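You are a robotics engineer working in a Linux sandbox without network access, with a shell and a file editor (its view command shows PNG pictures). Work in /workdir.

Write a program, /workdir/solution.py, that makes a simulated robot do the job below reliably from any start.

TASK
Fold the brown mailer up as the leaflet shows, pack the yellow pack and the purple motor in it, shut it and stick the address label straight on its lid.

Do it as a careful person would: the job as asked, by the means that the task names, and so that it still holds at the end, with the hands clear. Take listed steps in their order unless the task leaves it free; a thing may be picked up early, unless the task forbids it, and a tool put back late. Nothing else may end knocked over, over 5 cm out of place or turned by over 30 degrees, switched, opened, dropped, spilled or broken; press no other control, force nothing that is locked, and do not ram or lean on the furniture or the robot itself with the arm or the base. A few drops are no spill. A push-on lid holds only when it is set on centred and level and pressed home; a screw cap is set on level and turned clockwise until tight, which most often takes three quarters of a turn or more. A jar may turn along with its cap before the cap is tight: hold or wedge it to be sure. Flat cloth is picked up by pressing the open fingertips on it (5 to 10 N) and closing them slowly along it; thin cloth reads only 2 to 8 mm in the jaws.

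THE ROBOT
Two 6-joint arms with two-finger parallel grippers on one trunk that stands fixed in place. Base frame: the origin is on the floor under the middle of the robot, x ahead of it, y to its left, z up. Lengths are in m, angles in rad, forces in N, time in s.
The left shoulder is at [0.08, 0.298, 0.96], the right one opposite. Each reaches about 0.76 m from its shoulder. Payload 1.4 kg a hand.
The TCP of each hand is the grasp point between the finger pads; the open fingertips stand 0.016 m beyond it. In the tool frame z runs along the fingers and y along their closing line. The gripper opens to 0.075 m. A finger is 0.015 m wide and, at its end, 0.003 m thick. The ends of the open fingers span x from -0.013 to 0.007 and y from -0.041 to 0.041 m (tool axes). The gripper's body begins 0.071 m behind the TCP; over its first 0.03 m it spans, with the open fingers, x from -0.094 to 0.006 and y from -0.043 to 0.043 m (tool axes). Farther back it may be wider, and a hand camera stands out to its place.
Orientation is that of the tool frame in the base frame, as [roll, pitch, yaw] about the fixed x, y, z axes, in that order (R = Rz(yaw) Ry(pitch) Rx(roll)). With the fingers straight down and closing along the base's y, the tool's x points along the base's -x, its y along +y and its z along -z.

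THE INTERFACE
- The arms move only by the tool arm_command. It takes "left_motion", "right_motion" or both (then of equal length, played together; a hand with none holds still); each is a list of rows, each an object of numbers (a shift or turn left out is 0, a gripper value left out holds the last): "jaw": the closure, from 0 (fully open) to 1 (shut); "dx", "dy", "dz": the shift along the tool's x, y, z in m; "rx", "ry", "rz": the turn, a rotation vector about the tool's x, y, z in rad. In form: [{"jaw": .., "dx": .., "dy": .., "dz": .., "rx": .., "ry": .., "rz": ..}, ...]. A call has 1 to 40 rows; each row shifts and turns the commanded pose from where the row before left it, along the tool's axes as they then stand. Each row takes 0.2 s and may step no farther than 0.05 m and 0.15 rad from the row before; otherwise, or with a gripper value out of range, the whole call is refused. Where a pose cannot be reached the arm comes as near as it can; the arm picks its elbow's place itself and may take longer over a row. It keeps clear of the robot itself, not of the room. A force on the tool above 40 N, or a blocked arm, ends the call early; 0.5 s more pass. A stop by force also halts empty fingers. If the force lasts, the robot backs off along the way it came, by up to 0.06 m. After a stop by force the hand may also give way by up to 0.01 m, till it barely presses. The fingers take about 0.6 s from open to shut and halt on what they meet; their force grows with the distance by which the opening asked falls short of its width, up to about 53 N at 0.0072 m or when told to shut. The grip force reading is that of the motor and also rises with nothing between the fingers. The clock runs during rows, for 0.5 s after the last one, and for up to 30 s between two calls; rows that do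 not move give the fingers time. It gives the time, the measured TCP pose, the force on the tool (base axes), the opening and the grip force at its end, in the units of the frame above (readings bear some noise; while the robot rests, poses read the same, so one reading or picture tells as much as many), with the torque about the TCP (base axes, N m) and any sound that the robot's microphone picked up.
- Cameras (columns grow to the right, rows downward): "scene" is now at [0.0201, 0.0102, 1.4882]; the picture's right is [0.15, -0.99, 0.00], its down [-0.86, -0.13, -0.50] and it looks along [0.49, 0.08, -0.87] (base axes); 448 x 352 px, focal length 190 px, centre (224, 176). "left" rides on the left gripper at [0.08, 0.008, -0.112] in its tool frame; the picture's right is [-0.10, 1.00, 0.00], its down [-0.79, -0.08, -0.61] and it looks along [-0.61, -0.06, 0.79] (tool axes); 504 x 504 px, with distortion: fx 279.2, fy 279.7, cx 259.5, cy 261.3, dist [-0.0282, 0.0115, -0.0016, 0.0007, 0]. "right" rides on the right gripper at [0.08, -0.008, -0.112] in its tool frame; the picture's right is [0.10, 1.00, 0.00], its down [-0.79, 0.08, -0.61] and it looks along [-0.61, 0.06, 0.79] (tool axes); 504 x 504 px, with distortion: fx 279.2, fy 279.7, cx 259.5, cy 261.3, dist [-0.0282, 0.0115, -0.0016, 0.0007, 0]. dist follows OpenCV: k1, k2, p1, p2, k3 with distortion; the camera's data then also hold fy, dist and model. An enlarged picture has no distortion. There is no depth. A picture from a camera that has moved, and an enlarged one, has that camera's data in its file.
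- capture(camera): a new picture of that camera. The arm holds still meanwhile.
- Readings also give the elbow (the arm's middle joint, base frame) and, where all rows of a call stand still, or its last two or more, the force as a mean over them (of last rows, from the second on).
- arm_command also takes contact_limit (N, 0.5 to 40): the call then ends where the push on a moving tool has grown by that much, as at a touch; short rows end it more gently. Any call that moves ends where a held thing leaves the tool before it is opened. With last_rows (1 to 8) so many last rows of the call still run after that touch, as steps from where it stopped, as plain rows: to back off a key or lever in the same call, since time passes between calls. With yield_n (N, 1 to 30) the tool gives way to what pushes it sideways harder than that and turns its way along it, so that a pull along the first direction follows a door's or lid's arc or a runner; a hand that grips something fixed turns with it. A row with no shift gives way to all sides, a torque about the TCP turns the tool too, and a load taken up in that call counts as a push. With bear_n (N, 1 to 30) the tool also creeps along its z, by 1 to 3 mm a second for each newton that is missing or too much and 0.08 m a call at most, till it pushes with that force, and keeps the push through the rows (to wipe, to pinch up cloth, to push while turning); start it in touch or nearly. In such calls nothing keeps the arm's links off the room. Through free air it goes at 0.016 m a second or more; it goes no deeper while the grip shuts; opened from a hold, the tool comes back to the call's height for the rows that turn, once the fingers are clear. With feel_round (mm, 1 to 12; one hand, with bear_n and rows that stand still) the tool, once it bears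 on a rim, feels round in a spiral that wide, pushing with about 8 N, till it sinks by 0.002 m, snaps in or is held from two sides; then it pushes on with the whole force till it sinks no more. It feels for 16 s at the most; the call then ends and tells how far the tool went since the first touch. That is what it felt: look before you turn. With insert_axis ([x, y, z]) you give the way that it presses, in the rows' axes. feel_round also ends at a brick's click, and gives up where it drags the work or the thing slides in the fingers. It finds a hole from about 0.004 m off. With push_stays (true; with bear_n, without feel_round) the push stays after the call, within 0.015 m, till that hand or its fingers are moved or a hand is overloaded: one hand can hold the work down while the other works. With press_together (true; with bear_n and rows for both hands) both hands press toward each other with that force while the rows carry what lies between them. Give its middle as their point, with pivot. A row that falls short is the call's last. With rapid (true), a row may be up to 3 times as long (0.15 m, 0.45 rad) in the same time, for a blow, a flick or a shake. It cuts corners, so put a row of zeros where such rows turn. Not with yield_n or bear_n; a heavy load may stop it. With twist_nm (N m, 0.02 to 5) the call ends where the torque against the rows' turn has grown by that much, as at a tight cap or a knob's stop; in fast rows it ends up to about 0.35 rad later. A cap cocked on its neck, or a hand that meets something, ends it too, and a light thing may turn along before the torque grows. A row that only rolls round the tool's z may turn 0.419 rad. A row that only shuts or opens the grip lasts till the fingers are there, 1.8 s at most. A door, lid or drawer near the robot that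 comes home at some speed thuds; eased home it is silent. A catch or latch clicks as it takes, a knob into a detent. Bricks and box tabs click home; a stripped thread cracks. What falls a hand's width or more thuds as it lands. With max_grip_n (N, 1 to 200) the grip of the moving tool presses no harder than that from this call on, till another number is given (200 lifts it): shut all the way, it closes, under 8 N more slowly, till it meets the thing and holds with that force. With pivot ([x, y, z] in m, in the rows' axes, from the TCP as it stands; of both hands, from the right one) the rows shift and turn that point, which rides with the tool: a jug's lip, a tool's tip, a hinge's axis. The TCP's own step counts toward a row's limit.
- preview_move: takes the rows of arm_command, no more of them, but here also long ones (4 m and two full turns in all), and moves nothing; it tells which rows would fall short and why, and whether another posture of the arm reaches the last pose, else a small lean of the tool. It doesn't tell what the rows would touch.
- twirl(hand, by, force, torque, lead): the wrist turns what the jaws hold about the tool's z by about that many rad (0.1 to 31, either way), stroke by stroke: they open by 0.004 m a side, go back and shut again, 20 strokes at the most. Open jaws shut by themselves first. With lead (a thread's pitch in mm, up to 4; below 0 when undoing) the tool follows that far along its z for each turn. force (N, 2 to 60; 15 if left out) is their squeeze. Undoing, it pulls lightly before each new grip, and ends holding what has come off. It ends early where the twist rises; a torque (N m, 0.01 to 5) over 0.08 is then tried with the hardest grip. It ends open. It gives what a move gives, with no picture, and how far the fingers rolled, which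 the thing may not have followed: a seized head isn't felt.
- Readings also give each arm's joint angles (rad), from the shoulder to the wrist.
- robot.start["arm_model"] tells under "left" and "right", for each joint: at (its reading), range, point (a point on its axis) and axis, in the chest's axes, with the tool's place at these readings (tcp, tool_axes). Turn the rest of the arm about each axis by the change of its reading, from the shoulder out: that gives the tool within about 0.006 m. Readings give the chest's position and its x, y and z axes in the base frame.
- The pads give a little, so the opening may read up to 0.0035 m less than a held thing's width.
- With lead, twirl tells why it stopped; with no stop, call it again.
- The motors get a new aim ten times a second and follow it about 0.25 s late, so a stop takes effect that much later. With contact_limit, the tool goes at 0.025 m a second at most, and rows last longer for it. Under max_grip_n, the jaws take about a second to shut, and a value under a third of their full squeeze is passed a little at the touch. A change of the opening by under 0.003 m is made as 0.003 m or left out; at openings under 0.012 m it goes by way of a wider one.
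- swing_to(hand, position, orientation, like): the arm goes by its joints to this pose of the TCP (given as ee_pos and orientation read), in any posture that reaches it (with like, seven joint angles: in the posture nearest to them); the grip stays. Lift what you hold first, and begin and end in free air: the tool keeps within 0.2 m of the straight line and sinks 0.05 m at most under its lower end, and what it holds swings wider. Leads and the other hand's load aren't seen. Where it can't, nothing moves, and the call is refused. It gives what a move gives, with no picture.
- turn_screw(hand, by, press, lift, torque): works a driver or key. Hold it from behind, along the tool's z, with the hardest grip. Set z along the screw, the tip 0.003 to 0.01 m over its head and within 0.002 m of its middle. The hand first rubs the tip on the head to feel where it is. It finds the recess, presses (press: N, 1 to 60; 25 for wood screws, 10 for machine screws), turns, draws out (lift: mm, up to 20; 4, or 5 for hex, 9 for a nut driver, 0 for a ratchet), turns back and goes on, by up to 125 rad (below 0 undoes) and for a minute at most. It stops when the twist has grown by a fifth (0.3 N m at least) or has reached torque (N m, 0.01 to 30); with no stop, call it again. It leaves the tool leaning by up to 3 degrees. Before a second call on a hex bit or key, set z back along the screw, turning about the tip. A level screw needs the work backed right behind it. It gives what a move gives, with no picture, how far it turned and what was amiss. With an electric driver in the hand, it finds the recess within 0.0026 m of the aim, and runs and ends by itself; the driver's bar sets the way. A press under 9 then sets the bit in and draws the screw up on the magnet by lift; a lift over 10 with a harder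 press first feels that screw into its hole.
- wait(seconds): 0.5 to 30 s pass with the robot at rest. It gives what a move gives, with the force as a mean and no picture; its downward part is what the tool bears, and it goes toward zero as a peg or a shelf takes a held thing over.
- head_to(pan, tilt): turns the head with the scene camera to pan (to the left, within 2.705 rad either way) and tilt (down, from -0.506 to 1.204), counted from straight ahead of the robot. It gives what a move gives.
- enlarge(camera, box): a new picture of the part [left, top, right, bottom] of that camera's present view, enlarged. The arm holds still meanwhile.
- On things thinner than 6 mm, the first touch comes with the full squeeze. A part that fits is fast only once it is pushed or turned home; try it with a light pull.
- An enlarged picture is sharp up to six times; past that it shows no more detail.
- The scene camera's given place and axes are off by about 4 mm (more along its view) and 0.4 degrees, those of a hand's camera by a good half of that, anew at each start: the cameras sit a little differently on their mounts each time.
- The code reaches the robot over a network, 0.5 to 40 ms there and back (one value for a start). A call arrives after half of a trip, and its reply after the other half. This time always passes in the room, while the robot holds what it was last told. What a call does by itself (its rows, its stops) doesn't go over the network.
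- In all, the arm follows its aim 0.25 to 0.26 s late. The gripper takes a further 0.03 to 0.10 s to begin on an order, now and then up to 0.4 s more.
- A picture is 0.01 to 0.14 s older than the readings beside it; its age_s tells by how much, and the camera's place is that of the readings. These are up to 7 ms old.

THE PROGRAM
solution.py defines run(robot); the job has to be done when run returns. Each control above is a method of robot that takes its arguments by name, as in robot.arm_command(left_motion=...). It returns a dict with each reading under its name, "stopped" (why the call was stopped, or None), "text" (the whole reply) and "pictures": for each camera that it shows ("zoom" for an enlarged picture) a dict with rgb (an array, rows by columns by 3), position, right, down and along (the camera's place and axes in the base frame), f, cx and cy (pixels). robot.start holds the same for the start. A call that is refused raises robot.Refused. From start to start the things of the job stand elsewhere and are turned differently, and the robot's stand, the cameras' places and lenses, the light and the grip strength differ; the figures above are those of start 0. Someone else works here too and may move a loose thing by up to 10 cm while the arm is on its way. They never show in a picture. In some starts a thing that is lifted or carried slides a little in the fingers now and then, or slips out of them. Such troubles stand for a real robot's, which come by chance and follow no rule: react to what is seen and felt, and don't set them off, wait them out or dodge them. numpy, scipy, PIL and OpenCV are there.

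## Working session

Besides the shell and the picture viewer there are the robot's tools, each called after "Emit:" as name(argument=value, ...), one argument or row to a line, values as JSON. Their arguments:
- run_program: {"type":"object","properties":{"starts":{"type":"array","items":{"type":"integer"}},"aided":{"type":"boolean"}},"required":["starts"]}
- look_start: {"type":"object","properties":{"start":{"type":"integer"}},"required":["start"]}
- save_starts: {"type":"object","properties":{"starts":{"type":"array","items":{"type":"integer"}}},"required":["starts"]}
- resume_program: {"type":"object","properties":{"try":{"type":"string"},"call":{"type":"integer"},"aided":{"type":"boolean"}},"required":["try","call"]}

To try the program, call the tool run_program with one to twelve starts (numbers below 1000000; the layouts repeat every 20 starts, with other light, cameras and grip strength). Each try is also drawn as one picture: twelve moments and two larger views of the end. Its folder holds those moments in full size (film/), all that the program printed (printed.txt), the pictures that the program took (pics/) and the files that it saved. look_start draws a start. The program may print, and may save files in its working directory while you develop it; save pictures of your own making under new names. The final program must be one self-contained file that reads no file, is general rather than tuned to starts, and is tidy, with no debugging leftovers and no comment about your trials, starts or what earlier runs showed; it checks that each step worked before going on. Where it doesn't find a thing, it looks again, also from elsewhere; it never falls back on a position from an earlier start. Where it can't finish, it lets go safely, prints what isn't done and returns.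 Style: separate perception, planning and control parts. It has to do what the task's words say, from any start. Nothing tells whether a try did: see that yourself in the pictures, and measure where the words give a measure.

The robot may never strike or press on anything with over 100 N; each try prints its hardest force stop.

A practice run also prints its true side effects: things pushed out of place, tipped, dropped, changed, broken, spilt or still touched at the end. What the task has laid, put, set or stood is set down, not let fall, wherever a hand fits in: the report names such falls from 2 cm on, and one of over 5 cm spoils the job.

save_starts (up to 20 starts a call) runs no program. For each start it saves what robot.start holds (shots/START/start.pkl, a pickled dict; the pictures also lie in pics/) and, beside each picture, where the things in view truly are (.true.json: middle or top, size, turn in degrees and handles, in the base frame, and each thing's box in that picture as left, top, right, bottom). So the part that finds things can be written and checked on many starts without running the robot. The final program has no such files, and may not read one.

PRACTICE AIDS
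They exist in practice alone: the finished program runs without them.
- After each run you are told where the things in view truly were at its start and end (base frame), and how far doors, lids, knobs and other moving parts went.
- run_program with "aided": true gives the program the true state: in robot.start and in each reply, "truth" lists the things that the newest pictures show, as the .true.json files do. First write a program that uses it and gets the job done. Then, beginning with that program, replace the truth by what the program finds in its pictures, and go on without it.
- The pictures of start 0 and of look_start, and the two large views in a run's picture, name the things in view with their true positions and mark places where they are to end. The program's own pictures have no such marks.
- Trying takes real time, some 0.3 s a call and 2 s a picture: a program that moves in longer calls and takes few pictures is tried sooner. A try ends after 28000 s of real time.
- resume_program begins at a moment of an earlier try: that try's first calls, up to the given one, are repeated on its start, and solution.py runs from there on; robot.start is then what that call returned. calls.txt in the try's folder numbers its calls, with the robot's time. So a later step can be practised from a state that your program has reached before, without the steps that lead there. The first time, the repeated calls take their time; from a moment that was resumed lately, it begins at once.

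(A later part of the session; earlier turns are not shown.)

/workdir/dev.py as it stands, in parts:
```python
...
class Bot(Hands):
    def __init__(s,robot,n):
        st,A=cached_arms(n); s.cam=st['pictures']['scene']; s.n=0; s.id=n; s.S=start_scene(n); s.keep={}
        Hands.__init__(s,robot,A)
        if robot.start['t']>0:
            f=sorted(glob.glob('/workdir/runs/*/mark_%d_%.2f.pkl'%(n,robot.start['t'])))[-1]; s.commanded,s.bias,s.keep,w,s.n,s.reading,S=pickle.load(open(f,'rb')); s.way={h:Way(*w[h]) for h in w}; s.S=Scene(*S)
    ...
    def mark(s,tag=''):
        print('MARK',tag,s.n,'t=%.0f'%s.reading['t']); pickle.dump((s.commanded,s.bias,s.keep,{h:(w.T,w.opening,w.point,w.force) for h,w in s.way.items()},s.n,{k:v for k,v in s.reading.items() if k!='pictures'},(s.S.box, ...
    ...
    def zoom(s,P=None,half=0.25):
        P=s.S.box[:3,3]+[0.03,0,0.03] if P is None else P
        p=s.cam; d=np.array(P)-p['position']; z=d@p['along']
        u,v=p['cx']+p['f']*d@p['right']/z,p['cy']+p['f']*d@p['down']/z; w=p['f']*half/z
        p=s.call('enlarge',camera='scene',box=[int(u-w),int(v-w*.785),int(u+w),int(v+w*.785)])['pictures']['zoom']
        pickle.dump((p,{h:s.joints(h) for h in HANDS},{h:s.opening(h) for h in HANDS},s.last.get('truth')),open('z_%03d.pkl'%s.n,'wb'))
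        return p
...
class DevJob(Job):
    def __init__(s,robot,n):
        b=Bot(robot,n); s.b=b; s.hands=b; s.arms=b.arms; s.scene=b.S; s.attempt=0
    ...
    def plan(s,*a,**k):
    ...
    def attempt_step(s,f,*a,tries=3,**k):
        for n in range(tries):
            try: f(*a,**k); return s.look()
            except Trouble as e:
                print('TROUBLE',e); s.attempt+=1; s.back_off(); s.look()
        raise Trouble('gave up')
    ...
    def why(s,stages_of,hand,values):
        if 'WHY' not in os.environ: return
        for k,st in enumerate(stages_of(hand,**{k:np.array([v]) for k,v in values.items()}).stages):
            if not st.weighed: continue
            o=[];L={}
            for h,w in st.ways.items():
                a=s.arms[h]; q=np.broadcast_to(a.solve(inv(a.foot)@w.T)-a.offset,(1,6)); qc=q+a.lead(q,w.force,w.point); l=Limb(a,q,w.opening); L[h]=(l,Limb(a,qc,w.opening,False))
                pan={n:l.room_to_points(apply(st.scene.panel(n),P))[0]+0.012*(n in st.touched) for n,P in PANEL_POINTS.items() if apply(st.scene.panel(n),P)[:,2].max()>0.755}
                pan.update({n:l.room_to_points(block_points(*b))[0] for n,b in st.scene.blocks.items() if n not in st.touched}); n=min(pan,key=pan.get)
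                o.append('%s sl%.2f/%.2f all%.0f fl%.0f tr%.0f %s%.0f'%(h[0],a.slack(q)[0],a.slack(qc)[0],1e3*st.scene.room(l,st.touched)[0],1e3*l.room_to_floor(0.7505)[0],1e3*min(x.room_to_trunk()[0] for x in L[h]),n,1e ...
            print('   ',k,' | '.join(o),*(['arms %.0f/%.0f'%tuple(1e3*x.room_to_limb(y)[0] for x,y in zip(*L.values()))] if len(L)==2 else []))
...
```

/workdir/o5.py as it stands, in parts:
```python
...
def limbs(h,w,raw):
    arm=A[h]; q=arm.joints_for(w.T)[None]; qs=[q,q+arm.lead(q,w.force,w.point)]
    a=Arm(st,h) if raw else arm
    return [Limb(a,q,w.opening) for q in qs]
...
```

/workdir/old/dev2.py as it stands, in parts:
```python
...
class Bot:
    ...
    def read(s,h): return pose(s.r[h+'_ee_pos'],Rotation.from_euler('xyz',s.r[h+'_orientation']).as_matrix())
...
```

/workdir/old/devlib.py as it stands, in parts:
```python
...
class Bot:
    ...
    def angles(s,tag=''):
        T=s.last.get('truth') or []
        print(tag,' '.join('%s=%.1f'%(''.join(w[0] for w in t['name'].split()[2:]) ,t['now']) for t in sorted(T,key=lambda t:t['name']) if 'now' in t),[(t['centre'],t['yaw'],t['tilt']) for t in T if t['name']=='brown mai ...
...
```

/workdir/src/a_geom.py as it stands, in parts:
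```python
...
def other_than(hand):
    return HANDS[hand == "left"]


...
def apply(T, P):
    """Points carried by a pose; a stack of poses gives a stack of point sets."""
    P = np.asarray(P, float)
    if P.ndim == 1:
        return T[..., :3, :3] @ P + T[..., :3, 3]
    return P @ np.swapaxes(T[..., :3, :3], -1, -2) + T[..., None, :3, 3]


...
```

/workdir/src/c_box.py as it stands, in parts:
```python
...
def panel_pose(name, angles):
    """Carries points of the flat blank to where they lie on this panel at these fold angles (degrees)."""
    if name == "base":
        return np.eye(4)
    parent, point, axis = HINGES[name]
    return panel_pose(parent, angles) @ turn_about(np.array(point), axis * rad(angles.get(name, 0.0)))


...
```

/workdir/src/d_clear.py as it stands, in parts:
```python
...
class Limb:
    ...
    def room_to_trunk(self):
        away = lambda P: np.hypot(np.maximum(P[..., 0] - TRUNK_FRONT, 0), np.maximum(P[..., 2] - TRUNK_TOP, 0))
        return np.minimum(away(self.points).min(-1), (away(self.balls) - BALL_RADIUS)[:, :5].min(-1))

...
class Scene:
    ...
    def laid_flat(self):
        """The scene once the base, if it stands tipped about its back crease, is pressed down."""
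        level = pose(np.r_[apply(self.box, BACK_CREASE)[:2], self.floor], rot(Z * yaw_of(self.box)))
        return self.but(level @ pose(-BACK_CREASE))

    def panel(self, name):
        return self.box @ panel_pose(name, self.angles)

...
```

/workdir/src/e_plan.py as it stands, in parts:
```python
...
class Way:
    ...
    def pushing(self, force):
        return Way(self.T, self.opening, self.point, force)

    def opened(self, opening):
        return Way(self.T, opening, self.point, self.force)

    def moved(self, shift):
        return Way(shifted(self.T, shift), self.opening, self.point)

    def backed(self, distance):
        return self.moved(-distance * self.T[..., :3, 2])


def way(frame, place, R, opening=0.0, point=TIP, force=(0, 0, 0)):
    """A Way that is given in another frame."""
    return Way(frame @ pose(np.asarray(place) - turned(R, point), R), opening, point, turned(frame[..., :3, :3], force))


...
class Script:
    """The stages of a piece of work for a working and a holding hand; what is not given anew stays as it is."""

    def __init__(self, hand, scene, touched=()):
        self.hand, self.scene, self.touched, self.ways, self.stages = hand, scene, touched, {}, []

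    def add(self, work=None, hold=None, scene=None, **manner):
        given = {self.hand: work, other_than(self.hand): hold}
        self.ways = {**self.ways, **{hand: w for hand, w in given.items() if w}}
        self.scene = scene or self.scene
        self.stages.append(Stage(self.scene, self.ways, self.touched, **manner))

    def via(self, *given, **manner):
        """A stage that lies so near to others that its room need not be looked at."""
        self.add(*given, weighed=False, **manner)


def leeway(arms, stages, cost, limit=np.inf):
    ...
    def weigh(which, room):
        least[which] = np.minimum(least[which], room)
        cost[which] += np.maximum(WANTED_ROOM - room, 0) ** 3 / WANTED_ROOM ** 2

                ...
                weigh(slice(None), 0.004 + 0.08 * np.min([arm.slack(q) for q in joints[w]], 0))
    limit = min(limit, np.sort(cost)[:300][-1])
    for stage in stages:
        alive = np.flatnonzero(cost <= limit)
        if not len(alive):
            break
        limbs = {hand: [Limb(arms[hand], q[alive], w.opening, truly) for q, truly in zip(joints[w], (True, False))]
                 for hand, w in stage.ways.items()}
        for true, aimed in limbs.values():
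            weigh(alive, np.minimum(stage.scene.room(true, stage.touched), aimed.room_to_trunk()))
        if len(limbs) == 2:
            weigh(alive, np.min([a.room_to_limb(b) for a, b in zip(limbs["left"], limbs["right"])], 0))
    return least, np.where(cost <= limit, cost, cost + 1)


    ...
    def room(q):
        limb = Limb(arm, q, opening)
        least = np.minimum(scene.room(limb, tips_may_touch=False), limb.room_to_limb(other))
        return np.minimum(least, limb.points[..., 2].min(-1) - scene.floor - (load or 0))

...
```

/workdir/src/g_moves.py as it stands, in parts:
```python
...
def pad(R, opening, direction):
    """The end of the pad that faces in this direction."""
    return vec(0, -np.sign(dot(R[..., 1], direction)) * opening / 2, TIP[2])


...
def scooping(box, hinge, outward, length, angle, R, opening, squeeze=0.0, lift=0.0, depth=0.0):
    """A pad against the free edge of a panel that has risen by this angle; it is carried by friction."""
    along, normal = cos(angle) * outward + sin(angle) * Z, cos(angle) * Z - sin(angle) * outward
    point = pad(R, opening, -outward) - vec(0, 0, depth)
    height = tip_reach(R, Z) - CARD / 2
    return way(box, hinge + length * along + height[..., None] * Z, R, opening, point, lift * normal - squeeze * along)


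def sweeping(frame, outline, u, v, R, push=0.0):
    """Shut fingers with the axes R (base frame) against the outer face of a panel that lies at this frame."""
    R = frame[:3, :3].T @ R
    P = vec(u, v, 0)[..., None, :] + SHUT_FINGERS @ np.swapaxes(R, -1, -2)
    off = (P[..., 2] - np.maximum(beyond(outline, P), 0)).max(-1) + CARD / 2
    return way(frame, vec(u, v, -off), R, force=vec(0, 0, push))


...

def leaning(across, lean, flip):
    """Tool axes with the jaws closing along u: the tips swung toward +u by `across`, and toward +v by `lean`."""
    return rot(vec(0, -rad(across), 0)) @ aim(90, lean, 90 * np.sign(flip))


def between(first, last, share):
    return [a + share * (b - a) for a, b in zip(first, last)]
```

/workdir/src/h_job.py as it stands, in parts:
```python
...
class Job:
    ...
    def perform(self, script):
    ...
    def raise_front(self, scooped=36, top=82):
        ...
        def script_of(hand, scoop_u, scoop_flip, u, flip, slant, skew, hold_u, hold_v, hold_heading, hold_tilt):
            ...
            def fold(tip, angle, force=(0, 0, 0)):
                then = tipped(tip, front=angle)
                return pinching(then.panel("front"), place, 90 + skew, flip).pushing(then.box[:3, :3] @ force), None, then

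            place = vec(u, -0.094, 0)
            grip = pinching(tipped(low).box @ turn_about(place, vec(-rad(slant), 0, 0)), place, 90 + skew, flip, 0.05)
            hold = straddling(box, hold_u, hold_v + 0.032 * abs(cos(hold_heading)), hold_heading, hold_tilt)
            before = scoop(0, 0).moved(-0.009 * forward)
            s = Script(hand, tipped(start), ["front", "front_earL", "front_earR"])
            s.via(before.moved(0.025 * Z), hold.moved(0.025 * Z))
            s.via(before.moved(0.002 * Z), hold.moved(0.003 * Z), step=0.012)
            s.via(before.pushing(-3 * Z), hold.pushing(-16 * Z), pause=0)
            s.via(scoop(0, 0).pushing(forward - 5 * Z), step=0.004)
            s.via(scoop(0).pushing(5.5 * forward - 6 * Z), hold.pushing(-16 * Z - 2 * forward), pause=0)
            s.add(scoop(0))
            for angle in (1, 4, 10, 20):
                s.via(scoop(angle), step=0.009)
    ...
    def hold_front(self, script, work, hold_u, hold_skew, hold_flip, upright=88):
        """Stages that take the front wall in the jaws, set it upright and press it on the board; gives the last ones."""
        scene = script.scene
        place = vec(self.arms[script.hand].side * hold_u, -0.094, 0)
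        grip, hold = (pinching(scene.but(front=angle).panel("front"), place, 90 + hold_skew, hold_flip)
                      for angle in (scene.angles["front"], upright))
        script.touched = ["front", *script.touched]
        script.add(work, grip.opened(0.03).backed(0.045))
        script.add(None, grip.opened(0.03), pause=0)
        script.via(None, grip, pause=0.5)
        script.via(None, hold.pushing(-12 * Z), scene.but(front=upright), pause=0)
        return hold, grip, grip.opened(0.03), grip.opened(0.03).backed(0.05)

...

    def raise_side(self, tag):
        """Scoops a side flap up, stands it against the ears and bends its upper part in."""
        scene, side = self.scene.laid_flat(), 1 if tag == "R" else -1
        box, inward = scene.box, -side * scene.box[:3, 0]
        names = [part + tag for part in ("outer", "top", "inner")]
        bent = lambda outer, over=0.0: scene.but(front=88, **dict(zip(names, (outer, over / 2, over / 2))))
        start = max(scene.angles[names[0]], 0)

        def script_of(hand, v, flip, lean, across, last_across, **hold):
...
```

```bash
cd /workdir
python3 - <<'E'
s=open('src/e_plan.py').read()
s=s.replace('''    def __init__(self, hand, scene, touched=()):
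        self.hand, self.scene, self.touched, self.ways, self.stages = hand, scene, touched, {}, []
''','''    def __init__(self, hand, scene, touched=(), held=()):
        self.hand, self.scene, self.ways, self.stages = hand, scene, {}, []
        self.touched = {hand: touched, other_than(hand): held}
''')
s=s.replace('''        for true, aimed in limbs.values():
            weigh(alive, np.minimum(stage.scene.room(true, stage.touched), aimed.room_to_trunk()))''','''        for hand, (true, aimed) in limbs.items():
            weigh(alive, np.minimum(stage.scene.room(true, stage.touched[hand]), aimed.room_to_trunk()))''')
open('src/e_plan.py','w').write(s)
s=open('dev.py').read()
s=s.replace("st.touched","st.touched[h]")
open('dev.py','w').write(s)
s=open('src/g_moves.py').read()
s=s.replace('''def sweeping(frame, outline, u, v, R, push=0.0):''','''def sweeping(frame, outline, u, v, R, push=0.0):''')
s=s.replace('''def leaning(across, lean, flip):
    """Tool axes with the jaws closing along u: the tips swung toward +u by `across`, and toward +v by `lean`."""
    return rot(vec(0, -rad(across), 0)) @ aim(90, lean, 90 * np.sign(flip))''','''def leaning(across, lean):
    """Tool axes with the jaws closing along u: the tips swung toward +u by `across`, and toward +v by `lean`."""
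    return rot(vec(0, -rad(across), 0)) @ aim(90, lean, -90)''')
open('src/g_moves.py','w').write(s)
s=open('src/h_job.py').read()
s=s.replace('''        script.touched = ["front", *script.touched]\n''','''        script.touched[other_than(script.hand)] = ["front"]\n''')
s=s.replace('''Script(hand, tipped(start), ["front", "front_earL", "front_earR"])''','''Script(hand, tipped(start), ["front", "front_earL", "front_earR"])''')
s=s[:s.index("    def raise_side(")]
s+='''    def lift_flap(self, tag, top=62):
        """Scoops the end of a side flap up and bends it, so that it stays off the board."""
        scene, side = self.scene.laid_flat(), 1 if tag == "R" else -1
        box, inward = scene.box, -side * scene.box[:3, 0]
        names = ["top" + tag, "inner" + tag]
        bent = lambda angle: scene.but(front=88, **dict.fromkeys(names, angle / 2))

        def script_of(hand, v, **hold):
            def scoop(angle, load=1.0):
                return scooping(box, vec(side * 0.1515, v, 0), side * X, 0.0685, angle, leaning(-side * 6, 0), 0.024,
                                load * np.interp(angle, [20, 50], [5, 1]), load * min(angle / 6, 2), np.interp(angle, [25, 55], [0, 0.008]))
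            before = scoop(0, 0).moved(-0.01 * inward)
            s = Script(hand, scene, names)
            release = self.hold_front(s, before.moved(0.025 * Z), **hold)
            s.via(before.moved(0.002 * Z), step=0.012)
            s.via(before.pushing(-3 * Z), pause=0)
            s.via(scoop(0, 0).pushing(inward - 5 * Z), step=0.004)
            s.via(scoop(0).pushing(5 * inward - 6 * Z), release[0].pushing(-12 * Z - 2 * inward), pause=0)
            s.add(scoop(0))
            for angle in (2, 8, 20, 40):
                s.via(scoop(angle), step=0.007)
            s.add(scoop(top), release[0].pushing(-12 * Z), bent(top), step=0.007, pause=2)
            s.via(scoop(40, 0))
            s.add(scoop(40, 0).moved(0.04 * Z - 0.015 * inward), None, bent(28))
            for w in release:
                s.via(None, w)
            return s

        self.perform(self.plan("lift the side flap", script_of, lambda hand: dict(v=(-0.035, 0.005), **self.HOLD_FRONT),
                               lambda v, **_: 0.1 * abs(v), [HANDS[side > 0]]))

    def roll_side(self, tag):
        """Stands a side flap against the ears and rolls it over them: one finger bends the inner wall down while the
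        other backs the outer wall, and the jaws press the tab home."""
        scene, side = self.scene.laid_flat(), 1 if tag == "R" else -1
        box, inward = scene.box, -side * scene.box[:3, 0]
        names = [part + tag for part in ("outer", "top", "inner")]
        bent = lambda outer, over: scene.but(front=88, **dict(zip(names, (outer, over / 2, over / 2))))
        first, kink = scene.angles[names[0]], scene.angles[names[1]] + scene.angles[names[2]]

        def script_of(hand, v, lean, first_lean, first_across, across, **hold):
            def pushed(outer, over, load=1.0):
                share = np.interp(outer, [first, 90], [0, 1])
                tilt, leant, reach = between((first_across, first_lean, 0.208), (across, lean, 0.198), share)
                return sweeping(bent(outer, over).panel(names[2]), OUTLINES[names[2]], side * reach, v,
                                box[:3, :3] @ leaning(-side * tilt, leant), load * np.interp(over, [kink, 70], [1.4, 3]))

            def straddled(over, gap, tilt, lever):
                tip = apply(panel_pose(names[2], bent(90, over).angles), vec(side * (0.155 + lever), 0, -CARD / 2))
                opening = (0.0845 + gap - side * tip[0]) / cos(tilt)
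                R = leaning(-side * tilt, lean)
                return way(box, vec(tip[0], v, tip[2]), R, opening, pad(R, opening, side * X), -2.5 * side * X - 3.3 * sin(over) * Z)

            s = Script(hand, scene, names + ["front_ear" + tag, "back_ear" + tag])
            release = self.hold_front(s, pushed(first, kink - 12, 0).backed(0.04), **hold)
            s.add(pushed(first, kink - 12, 0))
            for outer in np.linspace(first, 91, 5)[1:]:
                s.add(pushed(outer, kink + 5), None, bent(outer, kink + 5))
            s.add(pushed(91, 65), None, bent(91, 65), step=0.012)
            for over, gap, tilt, lever in ((88, 0.007, 22, 0.038), (110, 0.002, 18, 0.037), (135, 0.001, 11, 0.035), (160, 0, 4, 0.034)):
                s.add(straddled(over, gap, tilt, lever), None, bent(90, over), step=0.008)
            home = straddled(180, 0, 0, 0.033)
            s.add(home.opened(0.007), None, bent(90, 180), pause=1)
            s.via(home.opened(0.024).pushing(0 * Z))
            s.add(home.opened(0.024).backed(0.06))
            for w in release:
                s.via(None, w)
            return s

        self.perform(self.plan("roll the side wall", script_of, lambda hand: dict(
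            v=(-0.02, 0.005), lean=(0, 35), first_lean=(0, 30), first_across=(38, 55), across=(20, 40), **self.HOLD_FRONT),
            lambda v, lean, **_: 0.1 * abs(v) + 1e-4 * lean, [HANDS[side > 0]]))
'''
open('src/h_job.py','w').write(s)
# opening may be an array while planning
s=open('src/g_moves.py').read()
print(s.count('opening'))
E
cat > solution.py <<'E'
exec(open('/workdir/dev.py').read())
def run(robot):
    j=DevJob(robot,3); j.watch='outerL topL innerL'
    j.attempt_step(j.lift_flap,'L',tries=2); j.b.mark()
    if 'DRY' not in os.environ and j.scene.angles['topL']+j.scene.angles['innerL']<18: return
    j.slow=True; j.watch='back front_earL back_earL outerL topL innerL'
    j.attempt_step(j.roll_side,'L',tries=1); j.b.mark(); j.b.zoom(half=0.12)
E
ls runs/048_start3/mark*; WHY=1 python3 dry.py 3 runs/048_start3/mark_3_19[12]*.pkl | cut -c1-180
```

```text
11
runs/048_start3/mark_3_143.70.pkl
runs/048_start3/mark_3_166.80.pkl
runs/048_start3/mark_3_191.70.pkl
plan lift the side flap left v=-7.74e-08 hold_u=0.0446 hold_skew=4.06 hold_flip=-0.515 room 19 cost 0 1.7s
    0 l sl0.72/0.72 all42 fl44 tr110 wingL54 | r sl0.56/0.56 all103 fl103 tr121 front_earR108 arms 57/55
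    1 l sl0.72/0.72 all42 fl44 tr110 wingL54 | r sl0.67/0.67 all59 fl59 tr112 front60 arms 62/51
    8 l sl0.79/0.79 all19 fl19 tr116 wingL45 | r sl0.74/0.80 all19 fl62 tr116 front19 arms 51/61
    13 l sl0.71/0.71 all25 fl71 tr124 innerL25 | r sl0.74/0.80 all19 fl62 tr115 front19 arms 48/45
    15 l sl0.63/0.63 all56 fl99 tr131 wingL56 | r sl0.74/0.80 all19 fl62 tr115 front19 arms 67/63
MARK  71 t=211
plan roll the side wall left v=-0.000389 lean=3.84 first_lean=7.97 first_across=49.7 across=37.3 hold_u=0.0441 hold_skew=23.6 hold_flip=-0.552 room 16 cost 1 5.0s
    0 l sl0.40/0.40 all45 fl45 tr73 pack89 | r sl0.48/0.48 all89 fl100 tr147 feeder89 arms 204/210
    1 l sl0.40/0.40 all45 fl45 tr73 pack89 | r sl0.59/0.59 all42 fl59 tr136 front_earR42 arms 174/181
    4 l sl0.41/0.41 all20 fl20 tr81 innerL53 | r sl0.59/0.65 all19 fl60 tr114 front19 arms 162/130
    5 l sl0.48/0.45 all28 fl86 tr92 innerL28 | r sl0.59/0.65 all19 fl60 tr114 front19 arms 131/124
    6 l sl0.52/0.52 all33 fl116 tr108 innerL33 | r sl0.59/0.65 all19 fl60 tr114 front19 arms 112/109
    7 l sl0.52/0.52 all35 fl130 tr122 innerL35 | r sl0.59/0.65 all19 fl60 tr114 front19 arms 82/81
    8 l sl0.59/0.59 all41 fl127 tr127 innerL41 | r sl0.59/0.65 all19 fl60 tr114 front19 arms 53/47
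    9 l sl0.65/0.66 all34 fl109 tr117 wingL34 | r sl0.59/0.65 all19 fl60 tr114 front19 arms 43/35
    10 l sl0.71/0.72 all34 fl71 tr115 lid34 | r sl0.59/0.65 all19 fl60 tr114 front19 arms 35/32
    11 l sl0.75/0.77 all30 fl62 tr114 wingL30 | r sl0.59/0.65 all19 fl60 tr114 front19 arms 26/32
    12 l sl0.81/0.82 all27 fl56 tr116 lid27 | r sl0.59/0.65 all19 fl60 tr114 front19 arms 31/23
    13 l sl0.83/0.87 all20 fl53 tr118 back_earL20 | r sl0.59/0.65 all19 fl60 tr114 front19 arms 27/23
    14 l sl0.77/0.81 all16 fl52 tr120 outerL16 | r sl0.59/0.65 all19 fl60 tr114 front19 arms 21/23
    16 l sl0.58/0.58 all45 fl111 tr137 lid45 | r sl0.59/0.65 all19 fl60 tr114 front19 arms 25/32
MARK  92 t=236
dry ok t=236
```

```bash
cd /workdir && cat solution.py && ls runs | tail -2
```

```text
exec(open('/workdir/dev.py').read())
def run(robot):
    j=DevJob(robot,3); j.watch='outerL topL innerL'
    j.attempt_step(j.lift_flap,'L',tries=2); j.b.mark()
    if 'DRY' not in os.environ and j.scene.angles['topL']+j.scene.angles['innerL']<18: return
    j.slow=True; j.watch='back front_earL back_earL outerL topL innerL'
    j.attempt_step(j.roll_side,'L',tries=1); j.b.mark(); j.b.zoom(half=0.12)
047_start3
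048_start3
```

Emit:
resume_program(
  try="048_start3",
  call=59,
  aided=true,
)

```text
start 3: the program ran to its end; ended at 217 s after 12 calls; force stops 0; side effects: none; picture: runs/049_start3/film.png
truly, at the start (base frame, m): brown mailer middle [0.415, -0.01, 0.75], turned -90.0 degrees; yellow pack middle [0.58, 0.354, 0.762], turned -41.0 degrees; brown mailer inside top [0.419, -0.01, 0.752], turned -90.0 degrees; purple motor middle [0.569, 0.187, 0.767], turned 68.0 degrees; address label middle [0.418, -0.325, 0.824], turned -90.0 degrees; brown mailer left inner wall middle [0.415, 0.177, 0.75], turned to -0.0 degrees (shut 90.0, open 0.0); brown mailer left wall top middle [0.415, 0.142, 0.75], turned to -0.0 degrees (shut 90.0, open 0.0); brown mailer right front ear middle [0.332, -0.113, 0.75], turned to -0.0 degrees (shut 90.0, open 0.0); brown mailer left front ear middle [0.332, 0.093, 0.75], turned to -0.0 degrees (shut 90.0, open 0.0); brown mailer left outer wall middle [0.415, 0.106, 0.75], turned to -0.0 degrees (shut 90.0, open 0.0); brown mailer right wall top middle [0.415, -0.162, 0.75], turned to -0.0 degrees (shut 90.0, open 0.0); brown mailer right outer wall middle [0.415, -0.126, 0.75], turned to 0.0 degrees (shut 90.0, open 0.0); brown mailer right inner wall middle [0.415, -0.197, 0.75], turned to -0.0 degrees (shut 90.0, open 0.0); brown mailer front wall middle [0.331, -0.01, 0.75], turned to 0.0 degrees (shut 90.0, open 0.0); brown mailer left back ear middle [0.498, 0.093, 0.75], turned to 0.0 degrees (shut 90.0, open 0.0); brown mailer right back ear middle [0.498, -0.113, 0.75], turned to 0.0 degrees (shut 90.0, open 0.0)
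truly, at the end (base frame, m): brown mailer middle [0.405, -0.009, 0.751], turned -85.0 degrees; yellow pack middle [0.58, 0.354, 0.762], turned -41.0 degrees; brown mailer inside top [0.409, -0.009, 0.752], turned -85.0 degrees; purple motor middle [0.569, 0.187, 0.767], turned 68.0 degrees; address label middle [0.418, -0.325, 0.824], turned -90.0 degrees; label feeder middle [0.461, -0.325, 0.786], turned -90.0 degrees; brown mailer left inner wall middle [0.389, 0.177, 0.754], turned to 2.3 degrees (shut 90.0, open 0.0); brown mailer right inner wall middle [0.421, -0.196, 0.751], turned to -0.0 degrees (shut 90.0, open 0.0); brown mailer left wall top middle [0.392, 0.142, 0.751], turned to 3.0 degrees (shut 90.0, open 0.0); brown mailer right front ear middle [0.357, -0.117, 0.781], turned to -1.1 degrees (shut 90.0, open 0.0); brown mailer right wall top middle [0.418, -0.161, 0.751], turned to -0.0 degrees (shut 90.0, open 0.0); brown mailer left outer wall middle [0.395, 0.106, 0.751], turned to -0.0 degrees (shut 90.0, open 0.0); brown mailer left front ear middle [0.364, 0.067, 0.785], turned to 90.6 degrees (shut 90.0, open 0.0); brown mailer right outer wall middle [0.415, -0.125, 0.751], turned to 0.5 degrees (shut 90.0, open 0.0); brown mailer left back ear middle [0.445, 0.077, 0.789], turned to 83.3 degrees (shut 90.0, open 0.0); brown mailer left lid wing middle [0.509, 0.095, 0.848], turned to -13.8 degrees (shut 90.0, open 0.0)
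truly, parts that move: brown mailer left inner wall turns from 90 (shut) to 0 (open) degrees: -0 at the start, -0 to 2.3 on the way, 2.3 at the end; brown mailer left wall top turns from 90 (shut) to 0 (open) degrees: -0 at the start, -0 to 3 on the way, 3 at the end; brown mailer right front ear turns from 90 (shut) to 0 (open) degrees: -0 at the start, -1.1 to -0 on the way, -1.1 at the end; brown mailer left front ear turns from 90 (shut) to 0 (open) degrees: -0 at the start, -1.1 to 162.9 on the way, 90.6 at the end; brown mailer left outer wall turns from 90 (shut) to 0 (open) degrees: -0 at the start, -0 to 0.7 on the way, -0 at the end; brown mailer right wall top turns from 90 (shut) to 0 (open) degrees: -0 at the start, -0 to -0 on the way, -0 at the end; brown mailer right outer wall turns from 90 (shut) to 0 (open) degrees: 0 at the start, 0 to 0.7 on the way, 0.5 at the end; brown mailer right inner wall turns from 90 (shut) to 0 (open) degrees: -0 at the start, -0 to -0 on the way, -0 at the end
plan lift the side flap left v=-7.74e-08 hold_u=0.0446 hold_skew=4.06 hold_flip=-0.515 room 19 cost 0 1.8s
1 innerL=-0 outerL=0 topL=0 | 406 -10 -85.0 t0 l err[0, -2, 0] F[0, -1, 0] r err[-3, 1, 2] F[0, 1, 1]
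2 innerL=-0 outerL=0 topL=0 | 406 -9 -85.0 t0 l err[0, -2, 0] F[-1, -1, 0] r err[-1, 0, 0] F[-1, 0, 1]
3 innerL=-0 outerL=0 topL=0 | 405 -9 -85.0 t0 l err[0, -2, 0] F[0, -1, 0] r err[-3, 0, 0] F[3, -3, 10]
5 innerL=-0 outerL=-0 topL=0 | 405 -9 -85.0 t0 l err[0, 0, 0] F[0, -2, 3] r err[-3, 0, 0] F[0, -1, 12]
7 innerL=0 outerL=0 topL=-0 | 405 -9 -85.0 t0 l err[0, 1, 0] F[-4, -2, 3] r err[-3, 0, 0] F[0, 1, 13]
13 innerL=2 outerL=0 topL=3 | 405 -10 -85.0 t0 l err[9, -1, 0] F[0, -1, 0] r err[-3, 1, 0] F[-1, 0, 13]
19 innerL=2 outerL=-0 topL=3 | 405 -9 -85.0 t0 l err[1, -2, -2] F[0, 0, -1] r err[0, 0, -3] F[0, 1, -1]
look t=217 back=61 beL=83 front=81 feL=91 innerL=2 topL=3 wingL=-14 wingR=8 | 405 -9 -85.0 t0
MARK  71 t=217
```

```bash
cd /workdir && wc -l src/*.py dev.py dry.py solution.py
```

```text
  124 src/a_geom.py
   98 src/b_arm.py
   59 src/c_box.py
  134 src/d_clear.py
  150 src/e_plan.py
  153 src/f_ctrl.py
   58 src/g_moves.py
  306 src/h_job.py
  112 dev.py
   30 dry.py
    7 solution.py
 1231 total
```

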